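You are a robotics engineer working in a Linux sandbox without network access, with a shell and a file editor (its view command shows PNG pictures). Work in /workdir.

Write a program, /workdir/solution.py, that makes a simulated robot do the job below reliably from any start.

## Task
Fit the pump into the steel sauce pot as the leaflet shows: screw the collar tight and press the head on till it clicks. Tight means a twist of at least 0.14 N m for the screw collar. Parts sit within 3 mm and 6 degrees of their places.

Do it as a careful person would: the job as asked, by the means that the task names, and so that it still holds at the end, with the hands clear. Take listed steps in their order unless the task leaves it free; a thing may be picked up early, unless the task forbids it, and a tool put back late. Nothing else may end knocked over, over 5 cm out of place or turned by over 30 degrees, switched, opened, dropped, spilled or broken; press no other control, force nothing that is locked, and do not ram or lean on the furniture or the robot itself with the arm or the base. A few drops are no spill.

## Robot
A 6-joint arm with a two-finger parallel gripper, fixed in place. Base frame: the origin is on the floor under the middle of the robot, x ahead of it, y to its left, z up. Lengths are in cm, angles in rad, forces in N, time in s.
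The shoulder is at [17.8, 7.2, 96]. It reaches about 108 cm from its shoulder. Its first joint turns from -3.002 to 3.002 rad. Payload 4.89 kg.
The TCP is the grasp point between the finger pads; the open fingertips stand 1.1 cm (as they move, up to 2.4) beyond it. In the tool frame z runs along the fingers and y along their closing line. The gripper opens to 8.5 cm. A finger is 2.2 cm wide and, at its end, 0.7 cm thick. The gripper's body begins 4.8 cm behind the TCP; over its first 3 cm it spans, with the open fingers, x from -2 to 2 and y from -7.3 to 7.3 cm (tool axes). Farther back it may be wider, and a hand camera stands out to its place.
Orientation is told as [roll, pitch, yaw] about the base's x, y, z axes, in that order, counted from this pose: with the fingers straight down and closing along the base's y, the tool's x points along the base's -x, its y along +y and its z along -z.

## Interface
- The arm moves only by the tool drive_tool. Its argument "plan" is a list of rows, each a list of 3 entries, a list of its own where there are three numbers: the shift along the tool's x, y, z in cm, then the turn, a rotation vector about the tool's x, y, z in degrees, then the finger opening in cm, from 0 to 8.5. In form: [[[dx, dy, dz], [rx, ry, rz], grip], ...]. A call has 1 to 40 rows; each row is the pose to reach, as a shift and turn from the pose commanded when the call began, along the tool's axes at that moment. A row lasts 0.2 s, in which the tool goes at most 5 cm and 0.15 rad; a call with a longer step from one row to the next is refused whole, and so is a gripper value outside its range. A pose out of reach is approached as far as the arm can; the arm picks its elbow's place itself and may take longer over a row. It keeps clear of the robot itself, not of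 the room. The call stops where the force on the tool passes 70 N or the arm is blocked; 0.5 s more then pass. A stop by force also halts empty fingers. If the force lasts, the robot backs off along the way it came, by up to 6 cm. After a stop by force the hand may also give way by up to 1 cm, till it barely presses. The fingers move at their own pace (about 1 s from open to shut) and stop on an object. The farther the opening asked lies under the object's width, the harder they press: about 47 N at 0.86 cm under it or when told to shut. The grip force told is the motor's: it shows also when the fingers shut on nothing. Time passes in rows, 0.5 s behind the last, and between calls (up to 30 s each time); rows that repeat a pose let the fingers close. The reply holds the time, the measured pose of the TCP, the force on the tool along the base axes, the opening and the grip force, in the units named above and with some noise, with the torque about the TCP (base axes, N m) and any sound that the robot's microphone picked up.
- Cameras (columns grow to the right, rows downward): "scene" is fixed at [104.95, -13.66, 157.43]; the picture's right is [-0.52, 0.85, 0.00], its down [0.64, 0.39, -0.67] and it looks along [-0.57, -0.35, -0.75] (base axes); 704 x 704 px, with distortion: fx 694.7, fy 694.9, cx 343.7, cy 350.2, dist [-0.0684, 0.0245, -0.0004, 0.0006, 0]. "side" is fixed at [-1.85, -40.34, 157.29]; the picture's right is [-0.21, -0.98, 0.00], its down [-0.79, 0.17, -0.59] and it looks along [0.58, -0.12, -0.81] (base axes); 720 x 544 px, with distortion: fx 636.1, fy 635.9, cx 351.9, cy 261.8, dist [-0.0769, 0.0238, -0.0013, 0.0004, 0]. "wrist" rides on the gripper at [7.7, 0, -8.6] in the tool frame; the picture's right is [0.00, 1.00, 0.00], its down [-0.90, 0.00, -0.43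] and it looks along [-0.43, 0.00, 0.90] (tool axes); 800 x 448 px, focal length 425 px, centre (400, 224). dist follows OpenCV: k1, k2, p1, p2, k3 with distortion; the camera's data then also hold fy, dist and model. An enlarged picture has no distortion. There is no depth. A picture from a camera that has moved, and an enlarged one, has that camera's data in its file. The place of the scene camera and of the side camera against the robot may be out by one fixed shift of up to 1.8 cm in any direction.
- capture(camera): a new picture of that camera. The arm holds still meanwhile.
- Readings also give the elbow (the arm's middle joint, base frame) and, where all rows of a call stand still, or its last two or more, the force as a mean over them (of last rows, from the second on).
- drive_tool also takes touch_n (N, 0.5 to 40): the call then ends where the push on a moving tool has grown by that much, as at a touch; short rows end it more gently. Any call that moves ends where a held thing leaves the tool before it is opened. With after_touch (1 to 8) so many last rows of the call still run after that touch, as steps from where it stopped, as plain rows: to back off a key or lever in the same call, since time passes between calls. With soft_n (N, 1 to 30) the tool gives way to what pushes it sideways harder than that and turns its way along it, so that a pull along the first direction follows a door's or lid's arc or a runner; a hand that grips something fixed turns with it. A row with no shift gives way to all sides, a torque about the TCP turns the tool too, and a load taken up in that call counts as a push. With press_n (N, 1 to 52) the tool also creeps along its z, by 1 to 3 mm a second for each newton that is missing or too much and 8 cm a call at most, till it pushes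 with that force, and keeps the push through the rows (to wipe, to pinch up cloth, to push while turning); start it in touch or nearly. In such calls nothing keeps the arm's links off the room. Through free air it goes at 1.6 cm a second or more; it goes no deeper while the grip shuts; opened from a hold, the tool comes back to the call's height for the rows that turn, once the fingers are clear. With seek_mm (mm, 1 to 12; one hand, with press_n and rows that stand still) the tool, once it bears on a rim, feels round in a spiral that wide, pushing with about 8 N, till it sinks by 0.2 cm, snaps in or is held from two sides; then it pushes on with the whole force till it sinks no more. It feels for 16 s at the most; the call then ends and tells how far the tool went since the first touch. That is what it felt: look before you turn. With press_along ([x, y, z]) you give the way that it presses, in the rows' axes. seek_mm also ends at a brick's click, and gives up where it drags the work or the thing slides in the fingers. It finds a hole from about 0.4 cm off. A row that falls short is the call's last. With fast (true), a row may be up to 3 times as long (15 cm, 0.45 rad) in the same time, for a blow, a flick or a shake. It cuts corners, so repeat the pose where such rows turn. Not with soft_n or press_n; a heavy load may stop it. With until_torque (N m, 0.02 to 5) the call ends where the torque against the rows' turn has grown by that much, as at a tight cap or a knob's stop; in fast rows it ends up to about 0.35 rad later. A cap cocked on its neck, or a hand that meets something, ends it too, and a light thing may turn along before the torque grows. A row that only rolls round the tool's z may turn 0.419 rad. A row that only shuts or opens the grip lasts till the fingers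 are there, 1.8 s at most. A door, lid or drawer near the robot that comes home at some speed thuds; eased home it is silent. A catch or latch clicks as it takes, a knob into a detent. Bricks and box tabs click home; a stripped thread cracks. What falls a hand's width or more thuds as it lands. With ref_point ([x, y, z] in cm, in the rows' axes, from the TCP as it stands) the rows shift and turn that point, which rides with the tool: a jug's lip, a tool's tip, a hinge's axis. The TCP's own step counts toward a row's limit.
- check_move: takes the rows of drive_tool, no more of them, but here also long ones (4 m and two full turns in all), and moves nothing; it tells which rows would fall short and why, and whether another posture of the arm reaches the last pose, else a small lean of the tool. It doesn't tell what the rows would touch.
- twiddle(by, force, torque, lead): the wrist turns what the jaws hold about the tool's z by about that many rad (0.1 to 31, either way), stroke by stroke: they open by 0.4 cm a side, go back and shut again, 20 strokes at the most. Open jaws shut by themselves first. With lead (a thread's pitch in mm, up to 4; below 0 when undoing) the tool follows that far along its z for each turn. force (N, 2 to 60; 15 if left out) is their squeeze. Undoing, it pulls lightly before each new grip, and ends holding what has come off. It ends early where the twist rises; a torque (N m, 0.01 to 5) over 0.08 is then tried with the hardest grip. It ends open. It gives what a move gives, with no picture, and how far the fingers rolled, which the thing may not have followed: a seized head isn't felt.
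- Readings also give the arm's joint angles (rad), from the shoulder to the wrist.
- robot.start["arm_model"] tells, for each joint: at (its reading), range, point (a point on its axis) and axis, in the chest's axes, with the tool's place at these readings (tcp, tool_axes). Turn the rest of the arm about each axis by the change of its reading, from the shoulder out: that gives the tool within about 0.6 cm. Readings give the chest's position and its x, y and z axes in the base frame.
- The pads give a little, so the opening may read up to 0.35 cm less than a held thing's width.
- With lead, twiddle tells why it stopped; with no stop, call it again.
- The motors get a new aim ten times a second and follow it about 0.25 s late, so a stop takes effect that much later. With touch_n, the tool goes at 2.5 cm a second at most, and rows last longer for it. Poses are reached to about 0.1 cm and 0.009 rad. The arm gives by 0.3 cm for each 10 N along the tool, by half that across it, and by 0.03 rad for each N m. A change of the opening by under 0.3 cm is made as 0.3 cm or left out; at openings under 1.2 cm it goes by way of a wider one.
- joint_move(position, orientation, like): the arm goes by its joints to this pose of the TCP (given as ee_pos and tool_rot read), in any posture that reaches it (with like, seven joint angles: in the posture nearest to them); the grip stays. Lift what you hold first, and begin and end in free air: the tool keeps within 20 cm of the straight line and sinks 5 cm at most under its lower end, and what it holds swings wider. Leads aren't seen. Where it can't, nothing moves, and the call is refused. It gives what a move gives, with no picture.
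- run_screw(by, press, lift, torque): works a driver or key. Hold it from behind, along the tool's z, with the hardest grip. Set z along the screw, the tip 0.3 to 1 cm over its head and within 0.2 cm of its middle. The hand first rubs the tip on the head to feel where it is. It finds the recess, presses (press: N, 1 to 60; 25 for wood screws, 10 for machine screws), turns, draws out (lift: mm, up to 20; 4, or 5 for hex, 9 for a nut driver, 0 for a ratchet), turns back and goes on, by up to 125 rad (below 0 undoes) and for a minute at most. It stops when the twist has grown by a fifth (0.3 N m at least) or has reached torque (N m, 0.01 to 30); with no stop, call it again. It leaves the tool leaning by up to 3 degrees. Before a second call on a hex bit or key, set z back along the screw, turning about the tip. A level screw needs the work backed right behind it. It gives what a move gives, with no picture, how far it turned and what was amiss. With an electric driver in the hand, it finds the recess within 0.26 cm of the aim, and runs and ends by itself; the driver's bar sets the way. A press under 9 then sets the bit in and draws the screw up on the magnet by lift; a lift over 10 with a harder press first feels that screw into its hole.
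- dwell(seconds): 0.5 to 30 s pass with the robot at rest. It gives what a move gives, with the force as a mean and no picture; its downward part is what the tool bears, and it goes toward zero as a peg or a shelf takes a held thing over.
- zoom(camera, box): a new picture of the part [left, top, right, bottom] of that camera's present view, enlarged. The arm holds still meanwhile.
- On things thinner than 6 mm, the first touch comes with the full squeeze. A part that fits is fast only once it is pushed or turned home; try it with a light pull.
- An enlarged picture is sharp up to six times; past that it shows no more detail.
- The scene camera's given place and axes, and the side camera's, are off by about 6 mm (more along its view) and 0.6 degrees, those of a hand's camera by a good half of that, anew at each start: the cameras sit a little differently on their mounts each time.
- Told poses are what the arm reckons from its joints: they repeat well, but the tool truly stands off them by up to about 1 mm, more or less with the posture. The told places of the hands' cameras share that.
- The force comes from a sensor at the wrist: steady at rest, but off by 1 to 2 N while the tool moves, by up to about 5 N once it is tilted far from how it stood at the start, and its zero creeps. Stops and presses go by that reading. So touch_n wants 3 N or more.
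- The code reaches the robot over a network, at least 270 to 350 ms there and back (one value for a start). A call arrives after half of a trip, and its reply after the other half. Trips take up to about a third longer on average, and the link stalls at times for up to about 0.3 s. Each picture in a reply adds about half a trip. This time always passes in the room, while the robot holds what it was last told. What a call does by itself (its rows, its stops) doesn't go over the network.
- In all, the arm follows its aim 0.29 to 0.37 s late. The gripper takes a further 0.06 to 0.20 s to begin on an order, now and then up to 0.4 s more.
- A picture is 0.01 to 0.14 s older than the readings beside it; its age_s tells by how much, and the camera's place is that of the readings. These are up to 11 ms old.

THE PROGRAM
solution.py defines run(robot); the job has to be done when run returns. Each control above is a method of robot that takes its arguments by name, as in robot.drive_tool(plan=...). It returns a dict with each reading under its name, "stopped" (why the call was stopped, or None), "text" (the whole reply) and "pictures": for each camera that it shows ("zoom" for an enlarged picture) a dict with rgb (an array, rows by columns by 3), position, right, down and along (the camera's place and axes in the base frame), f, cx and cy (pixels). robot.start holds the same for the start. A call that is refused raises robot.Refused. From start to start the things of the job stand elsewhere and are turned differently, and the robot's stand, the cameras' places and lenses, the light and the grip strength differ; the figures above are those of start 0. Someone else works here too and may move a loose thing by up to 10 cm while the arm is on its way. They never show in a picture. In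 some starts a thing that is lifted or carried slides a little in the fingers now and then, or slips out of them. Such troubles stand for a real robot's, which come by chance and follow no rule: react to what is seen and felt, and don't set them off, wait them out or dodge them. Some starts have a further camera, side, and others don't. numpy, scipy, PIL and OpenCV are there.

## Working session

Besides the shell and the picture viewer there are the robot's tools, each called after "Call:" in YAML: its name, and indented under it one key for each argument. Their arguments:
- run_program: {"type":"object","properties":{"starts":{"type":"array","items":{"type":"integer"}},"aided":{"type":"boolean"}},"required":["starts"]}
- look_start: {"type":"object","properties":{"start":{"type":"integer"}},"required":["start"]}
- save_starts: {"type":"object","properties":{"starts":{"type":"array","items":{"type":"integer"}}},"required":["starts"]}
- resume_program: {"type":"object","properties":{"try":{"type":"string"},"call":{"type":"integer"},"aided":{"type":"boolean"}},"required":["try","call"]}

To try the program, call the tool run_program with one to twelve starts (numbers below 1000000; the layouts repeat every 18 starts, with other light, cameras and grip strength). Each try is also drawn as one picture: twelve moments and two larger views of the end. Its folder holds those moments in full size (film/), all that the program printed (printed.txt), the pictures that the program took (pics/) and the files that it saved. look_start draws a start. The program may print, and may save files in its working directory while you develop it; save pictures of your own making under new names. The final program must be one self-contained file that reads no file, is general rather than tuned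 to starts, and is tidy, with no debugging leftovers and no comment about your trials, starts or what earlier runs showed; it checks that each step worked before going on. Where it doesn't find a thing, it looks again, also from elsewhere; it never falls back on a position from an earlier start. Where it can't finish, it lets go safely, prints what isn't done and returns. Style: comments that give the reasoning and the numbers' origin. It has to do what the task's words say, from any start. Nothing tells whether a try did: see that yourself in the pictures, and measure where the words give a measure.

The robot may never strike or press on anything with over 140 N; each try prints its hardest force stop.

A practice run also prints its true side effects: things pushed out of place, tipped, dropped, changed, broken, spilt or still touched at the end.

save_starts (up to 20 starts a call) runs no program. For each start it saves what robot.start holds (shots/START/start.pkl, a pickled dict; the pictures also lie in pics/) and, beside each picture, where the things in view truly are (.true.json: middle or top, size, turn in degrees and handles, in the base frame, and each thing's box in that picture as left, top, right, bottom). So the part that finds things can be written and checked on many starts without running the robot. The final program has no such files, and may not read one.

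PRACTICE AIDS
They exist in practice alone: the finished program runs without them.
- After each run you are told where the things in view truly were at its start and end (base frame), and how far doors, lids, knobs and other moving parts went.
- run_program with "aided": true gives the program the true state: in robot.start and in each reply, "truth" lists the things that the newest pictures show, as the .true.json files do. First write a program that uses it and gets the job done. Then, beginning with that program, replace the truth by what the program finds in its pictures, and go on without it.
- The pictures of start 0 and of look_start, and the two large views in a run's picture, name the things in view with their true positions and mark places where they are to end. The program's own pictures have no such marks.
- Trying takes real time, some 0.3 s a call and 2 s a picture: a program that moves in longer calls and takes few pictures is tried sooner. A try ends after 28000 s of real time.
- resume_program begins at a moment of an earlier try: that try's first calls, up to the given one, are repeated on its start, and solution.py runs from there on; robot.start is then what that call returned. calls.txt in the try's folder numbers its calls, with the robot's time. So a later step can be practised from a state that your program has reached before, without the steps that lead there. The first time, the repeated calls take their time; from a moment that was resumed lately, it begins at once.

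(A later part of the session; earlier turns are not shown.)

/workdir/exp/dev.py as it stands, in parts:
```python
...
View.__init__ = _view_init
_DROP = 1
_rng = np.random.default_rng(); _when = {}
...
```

```bash
cd /workdir && cp -r src src_024b && sed -i 's/^_DROP = 1/_DROP = 0/' exp/dev.py && ./build.sh && cat src/50_room.py src/70_scout.py
```

```text
2353 solution.py

# --------------------------------------------------------------------------------------
# The room: what stands where, and how much space that leaves.
# --------------------------------------------------------------------------------------

class Clutter:
    """All that isn't modelled (leaflets, other people's things, walls), as a height map of
    1 cm cells. A ray that ends on bare table has passed through empty space; whatever hides
    the table from every view is taken to be as tall as the rays allow."""

    SPAN = 120                         # round the shoulder: all that the hand can get to
    LEVELS = np.arange(0, 30, 2.0)     # the tallest thing on the table, a leaflet, is 26.5 cm

    def __init__(self, arm, table):
        self.arm, self.corner = arm, np.r_[arm.shoulder[:2] - self.SPAN, table]
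        self.count = 2 * self.SPAN
        rows, columns = np.mgrid[:self.count, :self.count]
        self.cells = self.corner + np.stack([columns, rows, 0 * rows], -1)
        self.clear = np.zeros((len(self.LEVELS), self.count, self.count), bool)
        self.bare, self.doubted, self.seen = np.zeros((3, self.count, self.count), bool)
        self.field = self.inset = None

    def carve(self, view, known):
        def on_map(mask, level=0):
            return view.plan(mask.astype(np.uint8), self.corner + level * UP, self.count, 1) > 0

        hulls = [hull for thing in known for hull in thing.hulls(thing.pose)]
        covered = cv2.dilate(view.mask(hulls), disc(5))       # the pot's wall mirrors the table
        table = ((blur(view.paint["table"], 1.5) > 0.5) & view.free) * (1 - covered)
        _, labels, sizes, _ = cv2.connectedComponentsWithStats(table)
        table *= sizes[labels, cv2.CC_STAT_AREA] > 3000       # not the leaflet's blue boxes
        modelled = cv2.dilate(covered, disc(17)) > table
        explained = np.maximum(table, modelled) * view.free
        explained = cv2.erode(cv2.morphologyEx(explained, cv2.MORPH_CLOSE, disc(7)), disc(5)) > 0
        # What lies behind a modelled thing stays unknown.
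        telling = (cv2.erode(view.free.astype(np.uint8), disc(25), borderValue=0) > 0) & ~modelled
        self.bare |= on_map(table) & (unit(view.camera[:3, 3] - self.cells)[..., 2] > 0.45)
        self.doubted |= on_map(telling & ~explained)
        self.seen |= on_map(telling)
        for clear, level in zip(self.clear, self.LEVELS):
            if self.corner[2] + level < view.camera[2, 3] - 3:
                clear |= on_map(explained & ~modelled, level)
        feet = fill(self.bare.shape, [(hull - self.corner)[:, :2] for hull in hulls])
        self.clear[0] |= cv2.dilate(feet, disc(3)) > 0
        self.field = self.inset = None

    def doubt(self, point):
        """No table was felt there."""
        self.doubted |= norm((self.cells - point)[..., :2]) < 8
        self.inset = None

    def sure_table(self):
        """The floor in the table's shade can have its tone, but not from every side. So this is
        the largest patch of bare cells that no view doubts."""
        patches, _ = ndimage.label(ndimage.binary_opening(self.bare & ~self.doubted, iterations=2))
        return patches == np.bincount(patches[patches > 0], minlength=2)[1:].argmax() + 1

    @staticmethod
    def inset_of(mask):
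        """How far each cell lies inside the mask's convex hull."""
        hull = fill(mask.shape, [np.argwhere(mask)[:, ::-1]] if mask.any() else [])
        return ndimage.distance_transform_edt(hull) - ndimage.distance_transform_edt(1 - hull)

    def table_inset(self, points):
        """How far inside the table's edge the points lie."""
        if self.inset is None:
            self.inset = self.inset_of(self.sure_table())
        return self.look_up(self.inset, (points - self.corner)[..., 1::-1])

    def within_large(self, point):
        """Whether the point lies in something over 9 cm wide; leaflets show pictures of parts."""
        hidden = ~self.clear[0] & self.seen & (self.inset_of(self.bare) > 0)
        large = ndimage.binary_opening(hidden, disc(9)).astype(float)
        return self.look_up(large, (point - self.corner)[None, 1::-1])[0] > 0.1

    def straight_foot(self, length, near):
        """Where the table best ends at a straight edge of that length, as seen from the robot:
        a pose in the edge's middle, with y toward what stands there."""
        hidden = (self.seen & ~self.clear[0]).astype(np.float32) - self.bare
        window = self.cells[:61, :61] - self.cells[30, 30]
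        outward, best = self.arm.out_from_shoulder(near)[0], (-np.inf, None)
        for yaw in outward - np.pi / 2 + np.radians(np.arange(-90, 90, 2)):
            x, y, _ = np.moveaxis(carry(spin(-yaw), window), -1, 0)
            inside = (abs(x) < length / 2) & (abs(y - 2) < 2)
            around = (abs(x) < length / 2 + 3) & (abs(y - 0.5) < 3.5) & ~inside
            scores = cv2.filter2D(hidden, -1, inside / inside.sum() - around / around.sum())
            scores[norm(self.cells - near) > length] = -np.inf
            if scores.max() > best[0]:
                best = scores.max(), shift(self.cells.reshape(-1, 3)[scores.argmax()]) @ spin(yaw)
        return best[1]

    @staticmethod
    def look_up(grid, indices):
        return ndimage.map_coordinates(grid, np.moveaxis(indices, -1, 0), order=1, mode="nearest")

    def distance(self, points):
        if self.field is None:
            inset = self.inset_of(ndimage.binary_opening(self.bare, iterations=2))
            height = np.where(self.clear[0], -1, (~self.clear * self.LEVELS[:, None, None]).max(0))
            # Narrow gaps between the pictures are taken to be like what lies next to them.
            gap, nearest = ndimage.distance_transform_edt(~self.seen, return_indices=True)
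            beside = np.minimum(height, height[tuple(nearest)])
            height = np.where((inset > 0) & (gap < 10), beside, height)
            # Far beyond the table there may be a wall; between it and the robot there is floor.
            height[inset < -14] = 100
            azimuth, reach = self.arm.out_from_shoulder(self.cells)
            sector, edge = (np.degrees(azimuth) // 2).astype(int), np.full(180, np.inf)
            sure, top = self.sure_table(), self.table_inset(self.cells) > 0
            np.minimum.at(edge, sector[sure], reach[sure])
            between = self.inset_of(top | (reach < 45)) > 0
            floor = ndimage.binary_erosion(between & (~top | (reach < edge[sector])))
            height[ndimage.binary_dilation(floor, disc(9))] = -1
            solid = np.arange(0, 60, 2.0)[:, None, None] <= height
            self.field = (ndimage.distance_transform_edt(~solid, (2, 1, 1))
                          - ndimage.distance_transform_edt(solid, (2, 1, 1)) - 0.5)
        return self.look_up(self.field, (points - self.corner)[..., ::-1] / [2, 1, 1])


class Room:
    def __init__(self, hand):
        self.hand, self.arm = hand, hand.arm
        self.pot, self.stand, self.leaflet = make_pot(), make_stand(), make_leaflet()
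        self.parts = make_parts()
        self.pump = (self.pot, *self.parts)
        self.table = self.clutter = None

    def things(self, *without):
        """Those whose place is known, but for the held one and those named."""
        return [thing for thing in (self.stand, self.leaflet, *self.pump) if thing.pose is not None
                and thing is not self.hand.part and thing not in without]

    def place_pot(self, pose):
        """What is fitted goes along with the pot."""
        for part in self.parts:
            if part.fitted:
                part.pose = shift((pose - self.pot.pose)[:3, 3]) @ part.pose
        self.pot.pose = pose

    def seat_of(self, part):
        return shift(self.pot.pose[:3, 3] + part.seat * UP)

    def over_pot(self, part, within=POT_RADIUS):
        return part.pose is not None and norm((part.centre - self.pot.centre)[:2]) < within

    def distance(self, points, without=()):
        """From the points to the modelled things, up to 10 cm."""
        nearest = np.full(points.shape[:-1], 10.0)
        for thing in self.things(*without):
            close = norm(points - thing.centre) < thing.size + 10
            nearest[close] = np.minimum(nearest[close], thing.distance(points[close], thing.pose))
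        return nearest

    def clearance(self, tools, opening, without=(), load=None, flat=1.0):
        """The least gap (cm) round hand, arm and load (points in the tool frame) at each tool
        pose; -inf out of reach. The gap over the table, which is known best, counts `flat` times."""
        joints = self.arm.joints(tools)
        reached = np.isfinite(joints).all(-1)
        gaps = np.full(len(tools), -np.inf)
        tools, joints = tools[reached], joints[reached]
        fine, coarse = hand_points(round(float(opening), 1))
        fine = fine if load is None else np.r_[fine, load]
        least = np.full(len(tools), 10.0)
        # The coarse points lie 2.2 cm apart, so a thin stem may come 0.7 cm nearer than they tell.
        for points, slack in ((carry(tools, fine), 0), (carry(tools, coarse), 0.7),
                              (self.arm.links(joints), Arm.LINK_RADIUS)):
            around = [box.distance(points) - slack for box in Arm.BODY]
            if self.clutter and len(tools):
                around += [self.distance(points, without) - slack, self.clutter.distance(points) - slack,
                           flat * (points[..., 2] - self.table - slack)]
            least = np.minimum(least, np.min(around, (0, 2), initial=10))
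        gaps[reached] = least
        return gaps

    def load(self):
        hand = self.hand
        return carry(hand.hold, hand.part.corners[::6]) if hand.part else None

    def detours(self, ends):
        """Joint angles to pass between two tool poses: none, then the two ends lifted and drawn
        in ever more, and at last by way of an upright hand high over the pot's side of the table."""
        yield np.zeros((0, 6))
        inward = -heading(self.arm.out_from_shoulder(ends[:, :3, 3])[0])
        lifted = []
        for rise, pull in itertools.product((4, 8, 13, 19, 26, 35), (0, 0.4, 0.8)):
            lifts = np.maximum(ends[:, 2, 3].min() + rise - ends[:, 2, 3], rise / 3)
            lifted.append(self.arm.joints(shift(lifts[:, None] * (UP + pull * inward)) @ ends))
            yield lifted[-1]
        for first, last in lifted if self.pot.pose is not None else ():
            aloft = self.arm.joints(self.aloft(self.pot.centre))
            yield np.array([first, np.r_[aloft[:5], (first[5] + last[5]) / 2], last])

    def aloft(self, point):
        """An upright tool pose in that direction, 7 cm over the tallest thing on the table."""
        azimuth = self.arm.out_from_shoulder(point)[0]
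        place = self.arm.shoulder + 50 * heading(azimuth)
        return shift(np.r_[place[:2], self.table + 36]) @ spin(azimuth) @ DOWN

    def route(self, goal, opening):
        """Joint angles, close together, along the first clear way to the goal."""
        ends, best = np.array([self.hand.pose, goal]), (-np.inf, None)
        for between in self.detours(ends):
            stops = np.r_[[self.hand.joints], between, [self.arm.joints(goal)]]
            if not np.isfinite(stops).all():
                continue
            turns = abs(np.diff(stops, axis=0))
            counts = (turns.max(1) / 0.06 + turns[:, :3].max(1) / 0.025).astype(int) + 2
            path = np.concatenate([np.linspace(*leg) for leg in zip(stops, stops[1:], counts)])
            tools = self.arm.pose(path)
            gaps = self.clearance(tools, opening, load=self.load())
            gaps[~np.isfinite(gaps)] = 0 if len(between) else -1
            # 2 cm on the way; next to the ends no more than they have themselves.
            away = norm(tools[:, None, :3, 3] - ends[:, :3, 3])
            spare = (gaps - np.minimum((gaps[[0, -1]] - 0.25 + 0.15 * away).min(1), 2.0)).min()
            if spare >= 0:
                return path
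            best = max(best, (spare, path), key=lambda entry: entry[0])
        if best[0] < -1.2:
            raise Setback("there is no clear way for the arm")
        return best[1]

    def go(self, goal, opening=None):
        hand = self.hand
        opening = min(hand.opening, OPEN) if opening is None else opening
        path = self.route(goal, max(opening, hand.opening))
        if not hand.part:
            hand.order = opening
        hand.sweep(path)

    def viewpoint(self, points, distance, preference, without=(), yaw=0.0, side=0):
        """A tool pose from which the camera sees the points, at about that distance.
        preference(tools, directions from the points to the camera) gives each a cost;
        side puts the points in the picture's left (-1), middle or right (1)."""
        hand, target = self.hand, np.mean(points, 0)
        # The fingers fill the picture's lower third, and a held part its middle.
        aims = unit([[0.45 * each, -0.14, 1] for each in ((-1, 1) if hand.part else (side,))])
        grid = np.array(list(itertools.product(
            circle_steps(16), np.radians([-50, -35, -15, 0, 15, 30]), np.radians([-25, 0, 25]),
            (1, 1.3, 1.7), range(len(aims)))))
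        tools = spin(yaw + grid[:, 0]) @ DOWN @ turn(np.c_[grid[:, 2], -grid[:, 1], 0 * grid[:, 0]])
        cameras = tools @ hand.eye.mount
        directions = -np.einsum("nij,nj->ni", cameras[:, :3, :3], aims[grid[:, 4].astype(int)])
        places = target + directions * distance * grid[:, 3:4]
        tools[:, :3, 3] = places - cameras[:, :3, 3]
        costs = (preference(tools, directions) + 1.2 * (grid[:, 3] - 1)
                 + 0.12 * abs(self.arm.joints(tools) - hand.joints).max(1))
        order = [k for k in np.argsort(costs) if np.isfinite(costs[k]) and directions[k, 2] > 0.45]
        best = (np.inf, None)
        for first in range(0, len(order), 30):
            batch = order[first:first + 30]
            if costs[batch[0]] > best[0]:
                break
            gaps = self.clearance(tools[batch], hand.opening if hand.part else OPEN, load=self.load())
            rays = (points[:, None] + np.linspace(0.08, 1, 16)[:, None]
                    * (places[batch][:, None, None] - points[:, None]))
            hidden = np.minimum(self.distance(rays, without), self.clutter.distance(rays) + 1).min(-1) < 0.1
            totals = np.where(gaps > 1.5, costs[batch] + 2 * hidden.mean(1) + 0.2 * ramp(-gaps, -4, -1.5), np.inf)
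            best = min(best, (totals.min(), tools[batch[totals.argmin()]]), key=lambda entry: entry[0])
        if best[1] is None:
            raise Setback("there is no room for the camera")
        return best[1]

    def free_spots(self, part):
        """Two places on bare table to lay the part: roomy, well within reach, off the edge."""
        clutter = self.clutter
        cells = clutter.cells[clutter.sure_table()][::3]
        reach = self.arm.out_from_shoulder(cells)[1]
        space = np.min([clutter.distance(cells + 2 * UP), 0.8 * clutter.table_inset(cells)]
< truncated lines 269-285 >
... the shoulder: the fingers stay 10 cm over a leaflet
TABLE_BELOW_SHOULDER = 22     # about; the pot gives the table's height exactly
FOUND = 0.55                  # true poses meet 0.7 or more of their edges, wrong ones under 0.45
LOOSE = freedom((0.4, 0.4, 0.5), (0.1, 0.1, 0.12))
LEVEL = freedom((0.3, 0.3, 0), (0, 0, 0.06))


class Scout:
    """Keeps the room's picture of things true."""

    def __init__(self, room, start):
        self.room, self.hand, self.arm = room, room.hand, room.arm
        # The scene camera is aimed at the work; that tells where to begin.
        scene = camera_pose(start["pictures"]["scene"])
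        drop = self.arm.shoulder[2] - TABLE_BELOW_SHOULDER - scene[2, 3]
        self.middle = scene[:3, 3] + scene[:3, 2] * drop / scene[2, 2]
        self.label = None

    def overviews(self, pattern):
        views = []
        for azimuth, distance, lean in pattern:
            azimuth += self.arm.out_from_shoulder(self.middle)[0]
            camera = frame_of_axes(heading(azimuth, np.pi / 2 - lean), heading(azimuth, np.pi - lean),
                                   self.arm.shoulder + distance * heading(azimuth) + SURVEY_HEIGHT * UP)
            tool = camera @ invert(self.hand.eye.mount)
            if self.room.clearance(tool[None], OPEN, load=self.room.load())[0] > 1:
                self.room.go(tool, None if self.hand.part else OPEN)
                views.append(self.hand.view())
        return views

    def look(self, points, distance, preference, without=(), radius=None, **placing):
        tool = self.room.viewpoint(points, distance, preference, without, **placing)
        self.room.go(tool, None if self.hand.part else OPEN)
        if radius:
            return self.hand.view(np.mean(points, 0), radius)
        view = self.hand.view()
        self.room.clutter.carve(view, self.room.things())
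        return view

    @staticmethod
    def anew(views, point, slope=0.5):
        """A preference for that slope and a direction 50 degrees from those of the views."""
        def cost(_, directions):
            apart = [angle_between(directions, view.camera[:3, 3] - point) for view in views]
            return (1.5 * abs(angle_between(directions, UP) - slope)
                    + 3 * (0.9 - np.min(apart + [np.full(len(directions), 0.9)], 0)))
        return cost

    @staticmethod
    def from_side(azimuth, slope):
        """A preference for that direction, with the hand upright."""
        return lambda tools, directions: (3 * angle_between(directions, heading(azimuth, slope))
                                          + tilt_of(tools))

    def chart(self, views):
        room = self.room
        room.clutter = Clutter(self.arm, room.table)
        for view in views:
            room.clutter.carve(view, room.things())

    def begin(self):
        """Survey the table, find the pot, and by it the table's height and the camera's error."""
        room, views = self.room, []
        self.hand.line(raised(self.hand.pose, 10))
        for pattern in (SURVEY, WIDER_SURVEY):
            views += self.overviews(pattern)
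            self.hand.eye.learn_table(views)
            heights = self.middle[2] + POT_SHOULDER + np.arange(-8.0, 9.0)
            for foot in find_pots(views, heights, self.middle, 55)[:3]:
                room.table, room.pot.pose = foot[2], shift(foot)
                self.chart(views)
                if self.calibrate(views):
                    return self.take_stock(views)
        raise Setback("the pot wasn't found")

    def calibrate(self, overviews):
        """The pot's rims from all round, near and far and in all parts of the picture, fix both
        its place and the camera's mount (said to be out by 3 mm and 0.4 degrees), to 0.3 mm."""
        room, eye, pot = self.room, self.hand.eye, self.room.pot
        top = pot.pose[:3, 3] + NECK_TOP * UP
        inward = self.arm.out_from_shoulder(top)[0] + np.pi
        views = [self.look(top[None], distance, self.from_side(inward + azimuth, slope), [pot], side=side)
                 for azimuth, slope, distance, side in (
                     (2.5, 0.3, 20, -1), (1.5, 0.7, 29, 0), (0.5, 0.4, 21, 1),
                     (-0.5, 0.7, 28, -1), (-1.5, 0.3, 20, 0), (-2.5, 0.6, 27, 1))]
        fit = Fit(pot, pot.pose, views, freedom((0.5, 0.5, 0.8)), reach=1.5,
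                  lens=freedom([0.35] * 3, [0.007] * 3))
        if fit.quality < FOUND:
            return False
        eye.error = eye.error @ fit.error
        room.table, pot.pose = fit.pose[2, 3], fit.pose
        self.label = find_label([(view, pot.pose[:3, 3]) for view in views])[0]
        self.chart(overviews + views)
        return True

    def take_stock(self, views):
        """Find the leaflet, the stand and the loose parts in these overviews, the plainest first."""
        room = self.room
        barrel, spring, plunger, collar, head = room.parts
        loose = [part for part in (collar, head, barrel, plunger, spring)
                 if not part.fitted and part is not self.hand.part]
        for thing in [room.leaflet, room.stand] + loose:
            thing.pose = None
        self.chart(views)
        fit = Fit(room.leaflet, room.clutter.straight_foot(LEAFLET_WIDTH, room.pot.pose[:3, 3]), views,
                  freedom((1, 1, 0), (0, 0, 0.04)), room.things(), reach=2.5)
        if fit.quality > FOUND + 0.05:     # its print has edges everywhere
            room.leaflet.pose = fit.pose
        for _, poses in find(room.stand, views, room.table, self.on_table, room.things())[:1]:
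            self.measure(room.stand, poses, views)
        self.chart(views)
        for part in loose:
            # Glare can take the colour out of a part, so its edges count as well.
            leads = []
            for score, poses in find(part, views, room.table, self.on_table, room.things(room.stand))[:4]:
                fit = max((Fit(part, pose, views, LEVEL, room.things(room.stand)) for pose in poses),
                          key=lambda fit: fit.quality)
                leads.append((score + fit.quality - 0.5 - self.unlikeliness(carry(fit.pose, part.middle)),
                              fit.pose))
            leads.sort(key=lambda lead: -lead[0])
            part.leads = [pose for score, pose in leads[:3] if score > 0.3]
            part.pose = part.leads[0] if leads and leads[0][0] > 0.55 else None
        self.chart(views)

    def on_table(self, places):
        return self.room.clutter.table_inset(places) > -8

    def unlikeliness(self, place):
        """Against a find inside something else, or far from the pot among other people's work."""
        room = self.room
        inside = room.clutter.within_large(place) or room.distance(place[None], [room.stand])[0] < 0.3
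        return 0.5 * inside + 0.6 * ramp(norm((place - room.pot.centre)[:2]), 40, 75)

    def survey(self, wider):
        views = self.overviews(SURVEY + WIDER_SURVEY * wider)
        if not self.sight_pot(views):
            self.refind_pot(views)
        self.take_stock(views)

    def measure(self, thing, guesses, views):
        """Take the best fit from these guesses as the thing's pose, if it is good enough."""
        room, others = self.room, self.room.things(thing)
        if thing is room.stand:
            # Its plate looks alike end for end; the posts tell.
            fit = max((Fit(thing, guess @ spin(yaw), views, LEVEL, others)
                       for guess in guesses for yaw in (0, np.pi)), key=lambda fit: fit.weight)
        else:
            if room.stand in others and room.stand.distance(guesses[0][None, :3, 3], room.stand.pose) < 2:
                guesses = guesses + [raised(guess, PLATE_TOP) for guess in guesses]
            fit = max((Fit(thing, guess, views, LOOSE, others) for guess in guesses),
                      key=lambda fit: fit.weight)
            # One end may be propped up on something, far from any rest.
            for _ in range(2):
                if FOUND - 0.15 < fit.quality < 0.8:
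                    fit = max(fit, Fit(thing, fit.pose, views, LOOSE, others, reach=1.3),
                              key=lambda fit: fit.weight)
            # Most things lie flat on the table, the stand or the pot, which is surer than any picture.
            for rest, level in itertools.product(thing.rests, (0, PLATE_TOP, POT_SHOULDER)):
                flat = self.laid_flat(thing, fit.pose, rest, room.table + level)
                if flat is not None:
                    laid = Fit(thing, flat, views, LEVEL, others, reach=0.5)
                    if laid.quality > fit.quality - 0.1:
                        fit = laid
                        break
            # Nothing lies inside the pump; and the spring's outline also fits the plunger's piston.
            middle = carry(fit.pose, [thing.middle])
            if any(other.distance(middle, other.pose)[0] < 0.2 for other in others
                   if other is room.pot or other.fitted or other.name == "plunger"):
                return False
        if fit.quality > FOUND:
            thing.pose = fit.pose
        return fit.quality > FOUND

    @staticmethod
    def laid_flat(thing, pose, rest, level):
        """The pose turned into that rest on that level; None if it is far from it."""
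        down = -rest[2, :3]
        if thing.lathed:
            down = carry(spin(np.arctan2(-pose[2, 1], -pose[2, 0]) - np.arctan2(down[1], down[0])), down)
        centre = carry(pose, thing.middle)
        flat = shift(centre) @ aligning(pose[:3, :3] @ down, -UP) @ shift(-centre) @ pose
        lift = level - carry(flat, thing.corners)[:, 2].min()
        askew = angle_between(pose[:3, :3] @ down, -UP)
        return raised(flat, lift) if abs(lift) < 0.4 and askew * thing.size < 0.35 else None

    def search_near(self, thing, place, views):
        """Candidates on the pot's shoulder if the place is up there, and else on the table
        within 13 cm: someone may have moved the thing by 10."""
        room = self.room
        if place[2] > room.table + POT_SHOULDER:
            return find(thing, views, room.table + POT_SHOULDER,
                        lambda places: abs(norm((places - room.pot.centre)[:, :2]) - 4.5) < 2.2, (), True)
        return find(thing, views, room.table, lambda places: norm((places - place)[:, :2]) < 13,
                    room.things(thing, room.stand))

    def examine(self, part, guess):
        """Measure a part from two sides, following it if it isn't where it was."""
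        views = []
        for _ in range(4):
            centre = carry(guess, part.middle)
            views.append(self.look(part.landmarks(guess), 20 + part.size,
                                   self.anew(views[-1:], centre), [part]))
            found = self.search_near(part, centre, views[-2:]) or self.search_near(part, centre, views[-1:])
            if len(views) > 1 and any(self.measure(part, poses, views[-2:]) for _, poses in found[:2]):
                self.check_neighbours(part, views[-2:])
                for view in views[-2:]:
                    self.room.clutter.carve(view, self.room.things())
                return True
            if found:
                guess = found[0][1][0]
            elif len(views) > 1:
                break
        part.pose = None
        return False

    def check_neighbours(self, part, views):
        """The fingers will pass close to what lies round the part, so measure that too."""
        room = self.room
        for thing in room.things(part, room.pot, room.leaflet):
            in_view = all(view.read(view.free, view.pixels(thing.centre)) for view in views)
            if in_view and norm(thing.centre - part.centre) < thing.size + 14 and not thing.fitted:
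                if not self.measure(thing, [thing.pose], views):
                    any(self.measure(thing, poses, views)
                        for _, poses in self.search_near(thing, thing.centre, views)[:1])
        top = room.pot.pose[:3, 3] + POT_SHOULDER * UP
        if any(view.read(view.free, view.pixels(top + ring(POT_RADIUS, 0))).mean() > 0.8 for view in views):
            if not self.sight_pot(views[-1:]) and not self.sight_pot(views[:1]):
                self.refind_pot(views)

    def locate(self, part):
        """Where it was last, then the other likely places, then a new and a wider survey. A part
        that fell may have bounced anywhere, or have come to rest on the pot."""
        room = self.room
        for effort in range(3):
            if effort:
                self.survey(wider=effort > 1)
            fell = part.pose is None or part.centre[2] > room.table + 6.8
            guesses = [part.pose] * (not fell) + [lead for lead in part.leads if lead is not part.pose]
            if effort == 1 or effort == 0 and fell and (part.pose is None or room.over_pot(part, 10)):
                guesses.append(raised(room.pot.pose, POT_SHOULDER))
            part.leads = []
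            if any(self.examine(part, guess) for guess in guesses):
                return
        raise Setback(f"the {part.name} wasn't found")

    def sight_pot(self, views, within=1.5):
        """Measure the pot; True if it stands within so far of where it did."""
        room = self.room
        fit = Fit(room.pot, room.pot.pose, views, freedom((0.3, 0.3, 0)), room.things(room.pot))
        if fit.quality < FOUND - 0.1 or norm((fit.pose - room.pot.pose)[:3, 3]) > within:
            return False
        room.place_pot(fit.pose)
        return True

    def refind_pot(self, views):
        """The pot has been moved: look for it in these views, then from high above."""
        room = self.room
        old = room.pot.pose
        for _ in range(3):
            for foot in find_pots(views, [room.table + POT_SHOULDER], old[:3, 3], 22)[:2]:
                room.place_pot(shift(foot))
                if self.sight_pot(views[-2:]):
                    return
            room.place_pot(old)
            top = old[:3, 3] + POT_SHOULDER * UP
            views = [self.look(top[None], 36, self.anew(views[-1:], top, 0.3), room.pump)]
        raise Setback("the pot is gone from its place")

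    def measure_label(self):
        """The label's direction, seen from its front or else from nearer its ends."""
        pot, sightings = self.room.pot, []
        for aside in (0, 0.8, -0.8, 0.4, -0.4):
            azimuth = self.label + aside
            wall = carry(pot.pose, (POT_RADIUS + 0.3) * heading(azimuth + np.array([-0.6, 0, 0.6])) + 6.5 * UP)
            view = self.look(wall, 25, self.from_side(azimuth, 0.9))
            if not self.sight_pot([view]):
                self.refind_pot([view])
                sightings = []
                continue
            sightings.append((view, pot.pose[:3, 3]))
            self.label, sure = find_label(sightings)
            if sure:
                return
        raise Setback("the pot's label wasn't found")
```

```bash
cd /workdir && cat exp/t4.py && cat exp/t25.py && cat exp/rw.py && cat exp/ends.py
```

```text
from world import *
for L in map(int,sys.argv[1:]) if len(sys.argv)>1 else range(18):
    room,sc,pl,views=world(L); out=f'L{L:2d} pot r{room.arm.out_from_shoulder(room.pot.centre)[1]:.0f}'
    for p in room.parts:
        t=time.time(); az,r=room.arm.out_from_shoulder(p.centre); tilt=np.degrees(angle_between(p.pose[:3,2],UP))
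        k=pl.direct_pick(p,p.pose); kind='D'
        if k is None: k=pl.pick(p); kind='S' if k else 'NONE'
        if tilt>30: out+=f' | {p.name} r{r:.0f} top{np.degrees(wrap(np.arctan2(p.pose[1,2],p.pose[0,2])-az)):.0f}'
        else: out+=f' | {p.name[:2]}'
        out+=f' {kind}'
        if k: out+=f' s{180-np.degrees(angle_between(k[1][:3,2],UP)):.0f} t{np.degrees(tilt_of(k[0]@k[1])):.0f}'
        if time.time()-t>3: out+=f' ({time.time()-t:.0f}s)'
        p.pose=room.seat_of(p); p.fitted=True
    print(out,flush=True)
from world import *
import off
rng=np.random.default_rng(int(sys.argv[1])); P=make_parts(); off.make_parts=lambda:P
import world as W
for L in map(int,sys.argv[3:]):
    for p in P: p.fitted=False
    room,sc,pl,views=world(L)
    for p in room.parts:
      if p.name in sys.argv[2]:
        for ri,rest in enumerate(p.rests):
          if abs(rest[2,2])>.9: continue
          for rep in range(2):
            while 1:
                pose=shift(room.pot.pose[:3,3]+rng.uniform(7,20)*heading(rng.uniform(0,7)))@spin(rng.uniform(0,7))@rest
                pts=carry(pose,p.corners)
                if room.distance(pts,[p]).min()>0 and room.clutter.distance(pts).min()>0 and room.clutter.table_inset(pts).min()>0:
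                    way=carry(spin(rng.choice([-1,1])*np.pi/2+rng.uniform(-.5,.5)),unit(pose[:3,2]*[1,1,0]+1e-3*heading(1.)))*.15
                    for _ in range(200):
                        q=pts+way
                        if room.clutter.table_inset(q).min()<2: break
                        if room.distance(q,[p]).min()<0 or room.clutter.distance(q).min()<-.5: way=None; break
                        pts=q; pose=shift(way)@pose
                    if way is None: break
            p.pose=pose; out=f'L{L} {p.name} rest{ri} {'thing' if room.distance(pts,[p]).min()<.2 else 'clut'}'; t=time.time()
            for k in range(6):
                pick=pl.pick(p); kind=''
                if pick is None:
                    try: a,b=pl.stroke(p)
                    except Setback: from t6 import hmap; im=hmap(room,p.centre,20,8); cv2.putText(im,f'{L} {p.name}',(3,20),0,.7,(0,255,255),2); cv2.imwrite(f'/tmp/none_{L}_{p.name}{ri}{rep}.png',im); out+=f' NONE pot{room.pot.distance(pts,room.pot.pose).min():.1f} cl{room.clutter.distance(pts).min():.1f}'; break
                    p.pose=shift(0.75*(b-a)[:3,3])@p.pose; out+=f' push t{np.degrees(tilt_of(a)):.0f}'; continue
                out+=f' {kind} w{pick.width:.1f} s{180-np.degrees(angle_between(pick[1][:3,2],UP)):.0f} t{np.degrees(tilt_of(pick[0]@pick[1])):.0f}'
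                if pl.insertion(p,invert(pick.grasp),pick.width) is not None: break
                q=pl.laying(p,pick.grasp,pick.width); out+=f' ->{np.degrees(angle_between(q[:3,2],UP)):.0f}'
                if p.name=='head' and abs(q[2,2])<.05:
                    r=p.rests[1] if q[2,1]<0 else p.rests[2]
                    q=shift(np.r_[carry(q,p.middle)[:2],74])@spin(np.arctan2(q[1,2],q[0,2])-np.arctan2(r[1,2],r[0,2]))@r
                p.pose=q
            print(out,f'({time.time()-t:.0f}s)',flush=True)
      p.pose=room.seat_of(p); p.fitted=True
from world import *
from t6 import hmap
def runworld(run,last):
    """The room as the run knew it after that view."""
    room,sc,pl,_=world(int(run.split('start')[1])%18); eye,V,st=runviews(run,range(1,last+1)); room.table=st['table']; room.hand.eye=eye
    for t in room.things():
        f=[r for r in st['fits'] if r['name']==t.name and max(r['views'])<=last and r['q']>.55 and not r['held']]
        if f: t.pose=f[-1]['pose']
        if t in room.parts and norm((t.centre-room.pot.centre)[:2])<1: t.fitted=True
    sc.chart([v for v in V.values() if v.f<430]); h=room.hand; h.pose=V[last].tool; h.joints=h.arm.joints(h.pose)
    return room,sc,pl,V
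if __name__=='__main__':
    out=[]
    for a in sys.argv[1:]:
        run,n=a.split(':'); n=int(n); room,sc,pl,V=runworld(run,n); out+=[cv2.resize(hmap(room,half=45,sc=5),(448,448)),V[n-1].rgb[:,176:624,::-1],V[n].rgb[:,176:624,::-1]]
    mont(out,3,'/workdir/view/a.png',1200)
import sys,glob,pickle,numpy as np
for d in sorted(sum([glob.glob(f'/workdir/runs/{p}*') for p in sys.argv[1:]],[])):
    T={}
    for f in sorted(glob.glob(d+'/v*.pkl'))[-4:]:
        for t in pickle.load(open(f,'rb'))['truth'] or []: T[t['name'].split()[-1]]=t
    if 'pot' not in T: continue
    p=np.array(T['pot']['centre'])
    print(d.split('/')[-1],' '.join(f"{k[:3]} {np.linalg.norm((T[k]['centre']-p)[:2]):.2f}/{T[k]['tilt']}" for k in('barrel','spring','plunger','collar','head') if k in T))
print(T['spring'])
```

Call:
run_program:
  starts: [120,121,122,123,124,125,126,127,128,129,130,131]
  aided: true

```text
start 120: the program ran to its end; ended at 599 s after 246 calls; force stops 0; side effects: none; picture: runs/025_start120/film.png
truly, at the start (base frame, cm): steel sauce pot middle [31.5, 43.3, 80.3], turned 88.0 degrees; pump barrel middle [45.5, 56.4, 75.3], turned -60.0 degrees; pump spring middle [43.1, 46.4, 75.8], turned 100.0 degrees; pump plunger middle [55.8, 60.7, 77.3], turned -13.0 degrees; screw collar middle [49.6, 41.7, 75.7], turned 56.0 degrees; pump head middle [38.0, 29.6, 75.5], turned -147.0 degrees; fountain crown middle [46.8, -3.5, 75.3], turned 90.0 degrees; large tier middle [53.3, -18.0, 75.5], turned -90.0 degrees
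truly, at the end (base frame, cm): steel sauce pot middle [31.6, 43.4, 80.3], turned 88.0 degrees; pump barrel middle [31.5, 43.3, 82.6], turned -131.0 degrees; pump spring middle [31.6, 43.5, 84.0], turned 117.0 degrees; pump plunger middle [31.5, 43.3, 89.1], turned -10.0 degrees; screw collar middle [31.6, 43.4, 87.0], turned 59.0 degrees; pump head middle [33.8, 43.3, 92.9], turned 89.0 degrees
end 599s pics 56 cpu 68

start 121: the program ran to its end; ended at 569 s after 228 calls; force stops 0; side effects: none; picture: runs/025_start121/film.png
truly, at the start (base frame, cm): steel sauce pot middle [53.0, 63.5, 80.3], turned 90.0 degrees; pump barrel middle [47.5, 49.8, 75.3], turned -12.0 degrees; pump spring middle [28.3, 67.7, 75.8], turned 167.0 degrees; pump plunger middle [54.9, 54.2, 77.3], turned 78.0 degrees; screw collar middle [49.0, 36.3, 75.7], turned -9.0 degrees; pump head middle [35.8, 55.3, 75.5], turned -40.0 degrees; fountain crown middle [46.8, -8.5, 75.3], turned 90.0 degrees
truly, at the end (base frame, cm): steel sauce pot middle [53.0, 63.4, 80.3], turned 90.0 degrees; pump barrel middle [53.0, 63.5, 82.6], turned 99.0 degrees; pump spring middle [52.8, 63.4, 84.0], turned 119.0 degrees; pump plunger middle [53.0, 63.5, 89.1], turned 58.0 degrees; screw collar middle [53.0, 63.4, 87.0], turned -48.0 degrees; pump head middle [55.3, 63.5, 92.9], turned 90.0 degrees
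end 569s pics 53 cpu 66

start 122: the program ran to its end; ended at 596 s after 245 calls; force stops 0; side effects: none; picture: runs/025_start122/film.png
truly, at the start (base frame, cm): steel sauce pot middle [40.8, -57.7, 80.3], turned 169.0 degrees; pump barrel middle [72.8, -53.7, 75.6], turned 34.0 degrees; pump spring middle [61.8, -60.4, 75.8], turned 56.0 degrees; pump plunger middle [50.9, -46.5, 77.3], turned 3.0 degrees; screw collar middle [48.3, -72.3, 75.7], turned -103.0 degrees; pump head middle [27.3, -51.5, 75.5], turned 9.0 degrees; fountain crown middle [-13.5, -61.8, 75.3], turned 0.0 degrees; fountain basin middle [-26.5, -49.3, 75.5], turned 180.0 degrees
truly, at the end (base frame, cm): steel sauce pot middle [40.8, -57.8, 80.3], turned 169.0 degrees; pump barrel middle [40.8, -57.7, 82.6], turned -36.0 degrees; pump spring middle [40.7, -57.7, 84.0], turned 91.0 degrees; pump plunger middle [40.8, -57.8, 89.1], turned -15.0 degrees; screw collar middle [40.8, -57.8, 87.0], turned -142.0 degrees; pump head middle [41.2, -55.5, 92.9], turned 170.0 degrees
end 596s pics 56 cpu 66

start 123: the program ran to its end; ended at 661 s after 261 calls; force stops 0; side effects: none; picture: runs/025_start123/film.png
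truly, at the start (base frame, cm): steel sauce pot middle [31.5, 43.4, 80.3], turned -172.0 degrees; pump barrel middle [52.4, 55.3, 75.3], turned -49.0 degrees; pump spring middle [33.9, 65.6, 75.8], turned -32.0 degrees; pump plunger middle [54.8, 55.5, 77.3], turned -128.0 degrees; screw collar middle [46.2, 40.4, 75.7], turned 41.0 degrees; pump head middle [49.9, 28.2, 75.5], turned -158.0 degrees
truly, at the end (base frame, cm): steel sauce pot middle [31.5, 43.4, 80.3], turned -172.0 degrees; pump barrel middle [31.5, 43.4, 82.6], turned -172.0 degrees; pump spring middle [31.4, 43.4, 84.0], turned -60.0 degrees; pump plunger middle [31.5, 43.4, 89.1], turned -153.0 degrees; screw collar middle [31.5, 43.4, 87.0], turned 38.0 degrees; pump head middle [31.2, 45.7, 92.9], turned -173.0 degrees
c36 barrel slipped out of fingers; c124 collar isn't where it was; end 661s pics 64 cpu 89

start 124: the program ran to its end; ended at 625 s after 258 calls; force stops 0; side effects: none; picture: runs/025_start124/film.png
truly, at the start (base frame, cm): steel sauce pot middle [40.8, 52.1, 80.3], turned 59.0 degrees; pump barrel middle [33.6, 86.5, 75.3], turned -77.0 degrees; pump spring middle [49.8, 67.2, 75.8], turned 141.0 degrees; pump plunger middle [41.0, 81.7, 77.3], turned -153.0 degrees; screw collar middle [28.0, 38.5, 75.7], turned -138.0 degrees; pump head middle [55.4, 46.8, 75.5], turned -83.0 degrees; leaflet middle [73.3, 44.7, 87.3], turned -85.0 degrees; fountain crown middle [46.8, -3.5, 75.3], turned 90.0 degrees
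truly, at the end (base frame, cm): steel sauce pot middle [40.9, 52.1, 80.3], turned 59.0 degrees; pump barrel middle [40.8, 52.1, 82.6], turned -104.0 degrees; pump spring middle [40.9, 52.2, 84.0], turned 155.0 degrees; pump plunger middle [40.9, 52.1, 89.1], turned 138.0 degrees; screw collar middle [40.9, 52.1, 87.0], turned -167.0 degrees; pump head middle [42.8, 51.0, 92.9], turned 59.0 degrees; leaflet middle [73.3, 44.7, 87.3], turned -85.0 degrees
end 625s pics 58 cpu 70

start 125: the program ran to its end; ended at 593 s after 232 calls; force stops 0; side effects: none; picture: runs/025_start125/film.png
truly, at the start (base frame, cm): steel sauce pot middle [51.6, 52.1, 80.3], turned 172.0 degrees; pump barrel middle [39.8, 59.7, 75.3], turned -155.0 degrees; pump spring middle [49.9, 72.0, 75.8], turned 122.0 degrees; pump plunger middle [31.3, 60.4, 77.3], turned -38.0 degrees; screw collar middle [30.5, 79.2, 75.7], turned 79.0 degrees; pump head middle [35.1, 34.1, 75.5], turned -8.0 degrees
truly, at the end (base frame, cm): steel sauce pot middle [51.6, 52.2, 80.3], turned 172.0 degrees; pump barrel middle [51.7, 52.2, 82.6], turned -121.0 degrees; pump spring middle [51.7, 52.1, 84.0], turned 94.0 degrees; pump plunger middle [51.7, 52.1, 89.1], turned -64.0 degrees; screw collar middle [51.6, 52.2, 87.0], turned 45.0 degrees; pump head middle [52.0, 54.4, 92.9], turned 172.0 degrees
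end 592s pics 53 cpu 69

start 126: the program ran to its end; ended at 652 s after 256 calls; force stops 0; side effects: none; picture: runs/025_start126/film.png
truly, at the start (base frame, cm): steel sauce pot middle [50.3, -47.6, 80.3], turned -138.0 degrees; pump barrel middle [85.7, -62.6, 75.3], turned -173.0 degrees; pump spring middle [62.0, -53.2, 75.8], turned 160.0 degrees; pump plunger middle [53.2, -73.3, 77.3], turned -63.0 degrees; screw collar middle [33.1, -43.9, 75.7], turned -5.0 degrees; pump head middle [28.1, -57.9, 75.5], turned 172.0 degrees
truly, at the end (base frame, cm): steel sauce pot middle [50.3, -47.6, 80.3], turned -138.0 degrees; pump barrel middle [50.3, -47.6, 82.6], turned 155.0 degrees; pump spring middle [50.2, -47.5, 84.0], turned 137.0 degrees; pump plunger middle [50.3, -47.6, 89.1], turned -102.0 degrees; screw collar middle [50.3, -47.6, 87.0], turned -7.0 degrees; pump head middle [48.7, -45.9, 92.8], turned -138.0 degrees
c36 barrel slipped out of fingers; end 652s pics 61 cpu 85

start 127: the program ran to its end; ended at 611 s after 242 calls; force stops 0; side effects: none; picture: runs/025_start127/film.png
truly, at the start (base frame, cm): steel sauce pot middle [52.8, -40.6, 80.3], turned -149.0 degrees; pump barrel middle [83.2, -48.0, 75.3], turned 118.0 degrees; pump spring middle [57.4, -53.2, 75.8], turned 45.0 degrees; pump plunger middle [56.6, -58.2, 77.3], turned -106.0 degrees; screw collar middle [37.8, -54.6, 75.7], turned -128.0 degrees; pump head middle [36.6, -45.6, 75.5], turned 128.0 degrees
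truly, at the end (base frame, cm): steel sauce pot middle [52.8, -40.6, 80.3], turned -149.0 degrees; pump barrel middle [52.8, -40.6, 82.6], turned -96.0 degrees; pump spring middle [52.8, -40.6, 84.0], turned 84.0 degrees; pump plunger middle [52.8, -40.6, 89.1], turned -76.0 degrees; screw collar middle [52.8, -40.6, 87.0], turned -127.0 degrees; pump head middle [51.6, -38.6, 92.9], turned -149.0 degrees
end 610s pics 56 cpu 67

start 128: the program ran to its end; ended at 737 s after 289 calls; force stops 0; side effects: none; picture: runs/025_start128/film.png
truly, at the start (base frame, cm): steel sauce pot middle [47.6, -43.7, 80.3], turned -177.0 degrees; pump barrel middle [76.3, -49.6, 75.3], turned 26.0 degrees; pump spring middle [51.7, -53.3, 75.8], turned -164.0 degrees; pump plunger middle [88.2, -45.1, 77.3], turned -153.0 degrees; screw collar middle [59.6, -58.6, 75.7], turned 163.0 degrees; pump head middle [50.0, -63.1, 75.5], turned 103.0 degrees
truly, at the end (base frame, cm): steel sauce pot middle [47.6, -43.7, 80.3], turned -178.0 degrees; pump barrel middle [47.6, -43.7, 82.6], turned -67.0 degrees; pump spring middle [47.5, -43.7, 84.0], turned -160.0 degrees; pump plunger middle [47.6, -43.7, 89.1], turned 133.0 degrees; screw collar middle [47.6, -43.7, 87.0], turned 130.0 degrees; pump head middle [47.5, -41.4, 92.9], turned -178.0 degrees
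c50 barrel slipped out of fingers; c64 barrel slipped out of fingers; end 737s pics 67 cpu 94

start 129: the program ran to its end; ended at 607 s after 249 calls; force stops 0; side effects: none; picture: runs/025_start129/film.png
truly, at the start (base frame, cm): steel sauce pot middle [58.7, -51.3, 80.3], turned -115.0 degrees; pump barrel middle [67.2, -61.0, 75.3], turned 115.0 degrees; pump spring middle [83.0, -57.0, 75.8], turned 38.0 degrees; pump plunger middle [78.9, -32.9, 77.3], turned -67.0 degrees; screw collar middle [57.6, -37.4, 75.7], turned 30.0 degrees; pump head middle [42.7, -59.5, 75.5], turned -53.0 degrees
truly, at the end (base frame, cm): steel sauce pot middle [58.7, -51.3, 80.3], turned -115.0 degrees; pump barrel middle [58.7, -51.3, 82.6], turned 119.0 degrees; pump spring middle [58.8, -51.4, 84.0], turned 81.0 degrees; pump plunger middle [58.7, -51.3, 89.1], turned -98.0 degrees; screw collar middle [58.7, -51.3, 87.0], turned 39.0 degrees; pump head middle [56.6, -50.4, 92.9], turned -114.0 degrees
c190 head isn't where it was; end 607s pics 57 cpu 70

start 130: the program ran to its end; ended at 537 s after 227 calls; force stops 0; side effects: none; picture: runs/025_start130/film.png
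truly, at the start (base frame, cm): steel sauce pot middle [45.4, -48.5, 80.3], turned -113.0 degrees; pump barrel middle [80.9, -46.7, 75.3], turned -135.0 degrees; pump spring middle [62.4, -26.8, 74.8], turned -176.0 degrees; pump plunger middle [47.3, -31.1, 77.3], turned 8.0 degrees; screw collar middle [32.3, -38.0, 75.7], turned 136.0 degrees; pump head middle [18.4, -51.2, 75.5], turned -77.0 degrees; pump parts stand middle [62.1, -33.6, 76.2], turned -169.0 degrees
truly, at the end (base frame, cm): steel sauce pot middle [45.3, -48.5, 80.3], turned -113.0 degrees; pump barrel middle [45.4, -48.5, 82.6], turned 135.0 degrees; pump spring middle [45.4, -48.6, 84.0], turned 34.0 degrees; pump plunger middle [45.4, -48.5, 89.1], turned -9.0 degrees; screw collar middle [45.3, -48.5, 87.0], turned 117.0 degrees; pump head middle [43.3, -47.6, 92.9], turned -113.0 degrees
end 537s pics 53 cpu 61

start 131: the program ran to its end; ended at 615 s after 246 calls; force stops 0; side effects: none; picture: runs/025_start131/film.png
truly, at the start (base frame, cm): steel sauce pot middle [37.9, 56.0, 80.3], turned 66.0 degrees; pump barrel middle [31.1, 74.0, 75.3], turned 160.0 degrees; pump spring middle [48.8, 69.3, 75.8], turned 103.0 degrees; pump plunger middle [49.7, 83.2, 78.3], turned 0.0 degrees; screw collar middle [53.0, 54.0, 75.7], turned 84.0 degrees; pump head middle [40.1, 37.3, 75.5], turned -129.0 degrees
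truly, at the end (base frame, cm): steel sauce pot middle [37.9, 56.1, 80.3], turned 66.0 degrees; pump barrel middle [37.9, 56.0, 82.6], turned 92.0 degrees; pump spring middle [37.8, 55.8, 84.0], turned 67.0 degrees; pump plunger middle [37.9, 56.0, 89.1], turned -60.0 degrees; screw collar middle [37.9, 56.1, 87.0], turned 81.0 degrees; pump head middle [39.9, 55.0, 92.9], turned 65.0 degrees
end 615s pics 56 cpu 71
```

```bash
cd /workdir; cat lg.sh; ./lg.sh 025_start126 25 37 | grep -v -E "find" | cut -c1-200; echo; ./lg.sh 025_start128 25 66 | grep -v -E "fit |find" | cut -c1-200
```

```text
#!/bin/bash
# lg.sh run from_call to_call [width]
awk -v a=$2 -v b=$3 '{match($0,/ c[0-9]+\]/); c=substr($0,RSTART+2,RLENGTH-3)+0; if (c>=a && c<=b) print}' runs/$1/log.txt | sed -E 's/^\[[0-9]+s (c[0-9]+)\]/\1/; s/stopped in row ([0-9]+): the (force|torque).*/STOP\1/; s/ +/ /g; s/\[ /[/g; s/ \]/]/g; s/TRUE err/E/' | grep -v -E "^c[0-9]+ (= None|> (check_n|locate|fetch|measure_hold))" | cut -c1-${4:-170}
c28 fit barrel v[12, 13] q0.85 w213 <[86.43 -57.08 74.77] tilt83.9 yaw-171> moved [0.02 0.06 0.03] E [-0.04 0.01 0.06] tilt 84 
c28 fit barrel v[12, 13] q0.82 w192 <[86.42 -57.07 74.79] tilt84.4 yaw-172> moved [0.01 -0. 0.] E [-0.04 0.01 0.04] tilt 84 
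c28 fit stand v[12, 13] q0.51 w7 <[74.7 -61.74 74.] tilt0.0 yaw156> moved [-0.08 0.16 0.] E [0. 0.06 0.05] tilt 0 
c28 fit stand v[12, 13] q0.51 w8 <[74.71 -61.75 74.] tilt0.0 yaw-24> moved [-0.08 0.15 0.] E [0.01 0.05 0.05] tilt 0 
c28 fit stand v[12, 13] q0.51 w8 <[74.7 -61.75 74.] tilt0.0 yaw-24> moved [0.12 0.13 0.] E [0. 0.05 0.05] tilt 0 
c28 fit stand v[12, 13] q0.51 w6 <[74.7 -61.74 74.] tilt0.0 yaw156> moved [0.12 0.15 0.] E [0. 0.06 0.05] tilt 0 
c28 = True cpu2
c28 > pick barrel
c28 = (<[86.42 -57.07 74.79] tilt84.4 yaw82>,<[2.27 0.4 1.16] tilt70.0 yaw-170>,0.80,1.30) cpu1
c28 > take barrel <[86.42 -57.07 74.79] tilt84.4 yaw82> <[2.27 0.4 1.16] tilt70.0 yaw-170> 0.80 1.30
c30 fit barrel v[14] q0.74 w53 <[86.4 -57.16 74.79] tilt84.4 yaw82> moved [-0. -0.09 0.] E [-0.04 -0.09 0.04] tilt 84 
c33 drive 12 {'touch_n': 4.0} [85.93, -58.04, 77.16] F [-0.9, 0.6, 0.2] Mz 0.08 w 2.12 q7 0.976 
c35 > lay_down
c35 > laying barrel <[2.28 0.4 1.15] tilt70.0 yaw-170> 0.80
c35 = <[16.22 -68.6 74.8] tilt84.4 yaw-121> cpu1
c36 drive 40 {} [19.2, -69.62, 87.89] F [0.2, -0.6, -0.1] Mz -0.04 w 0.0 q7 2.573 thud stopped in row 39: the held thing left the tool; the commanded pose is now the meas
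c36 !! Setback('the barrel slipped out of the fingers')
c36 > back_off

c28 = True cpu2
c28 > pick barrel
c28 = (<[73.97 -44.48 74.83] tilt84.4 yaw115>,<[1.9 0. 7.2] tilt90.0 yaw0>,2.52,1.30) cpu2
c28 > take barrel <[73.97 -44.48 74.83] tilt84.4 yaw115> <[1.9 0. 7.2] tilt90.0 yaw0> 2.52 1.30
c33 drive 13 {'touch_n': 4.0} [76.86, -50.85, 77.47] F [-0.4, 0.0, 0.3] Mz 0.01 w 3.85 q7 0.368 
c35 > lay_down
c35 > laying barrel <[1.97 -0. 7.17] tilt90.0 yaw-0> 2.45
c35 = <[34.6 -51.23 74.83] tilt84.4 yaw-30> cpu0
c37 drive 16 {'touch_n': 4.0} [28.59, -47.69, 77.48] F [0.3, -0.2, 0.5] Mz 0.0 w 2.45 q7 2.32 STOP12
c39 > examine barrel <[34.6 -51.2 74.86] tilt84.7 yaw-30>
c43 = True cpu1
c43 > pick barrel
c43 = (<[34.56 -51.19 74.83] tilt84.4 yaw-30>,<[1.42 0.25 12.42] tilt126.0 yaw10>,2.52,1.30) cpu0
c43 > take barrel <[34.56 -51.19 74.83] tilt84.4 yaw-30> <[1.42 0.25 12.42] tilt126.0 yaw10> 2.52 1.30
c48 drive 12 {'touch_n': 4.0} [24.13, -44.81, 77.53] F [-0.5, 1.0, 0.6] Mz -0.01 w 3.85 q7 2.0 
c50 drive 4 {} [24.19, -44.74, 80.52] F [-1.0, 1.0, -0.6] Mz 0.01 w 1.61 q7 1.991 stopped in row 4: the held thing left the tool; the commanded pose is now the measured o
c50 !! Setback('the barrel slipped out of the fingers')
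c50 > back_off
c52 > examine barrel <[34.68 -51.09 77.86] tilt84.6 yaw-30>
c56 = True cpu1
c56 > pick barrel
c56 = (<[33.7 -51.33 74.82] tilt84.4 yaw-35>,<[1.42 0.25 12.42] tilt126.0 yaw10>,2.52,1.30) cpu0
c56 > take barrel <[33.7 -51.33 74.82] tilt84.4 yaw-35> <[1.42 0.25 12.42] tilt126.0 yaw10> 2.52 1.30
c61 drive 12 {'touch_n': 4.0} [23.83, -44.02, 77.4] F [-0.7, 0.5, 0.4] Mz 0.04 w 3.88 q7 2.091 
c63 > insert barrel
c63 > sight barrel 1.05
c64 drive 27 {} [23.88, -44.32, 92.44] F [-1.3, 0.7, -0.1] Mz 0.05 w 1.4 q7 2.084 stopped in row 9: the held thing left the tool; the commanded pose is now the measured o
c64 !! Setback('the barrel slipped out of the fingers')
c64 > back_off
c66 > survey
```

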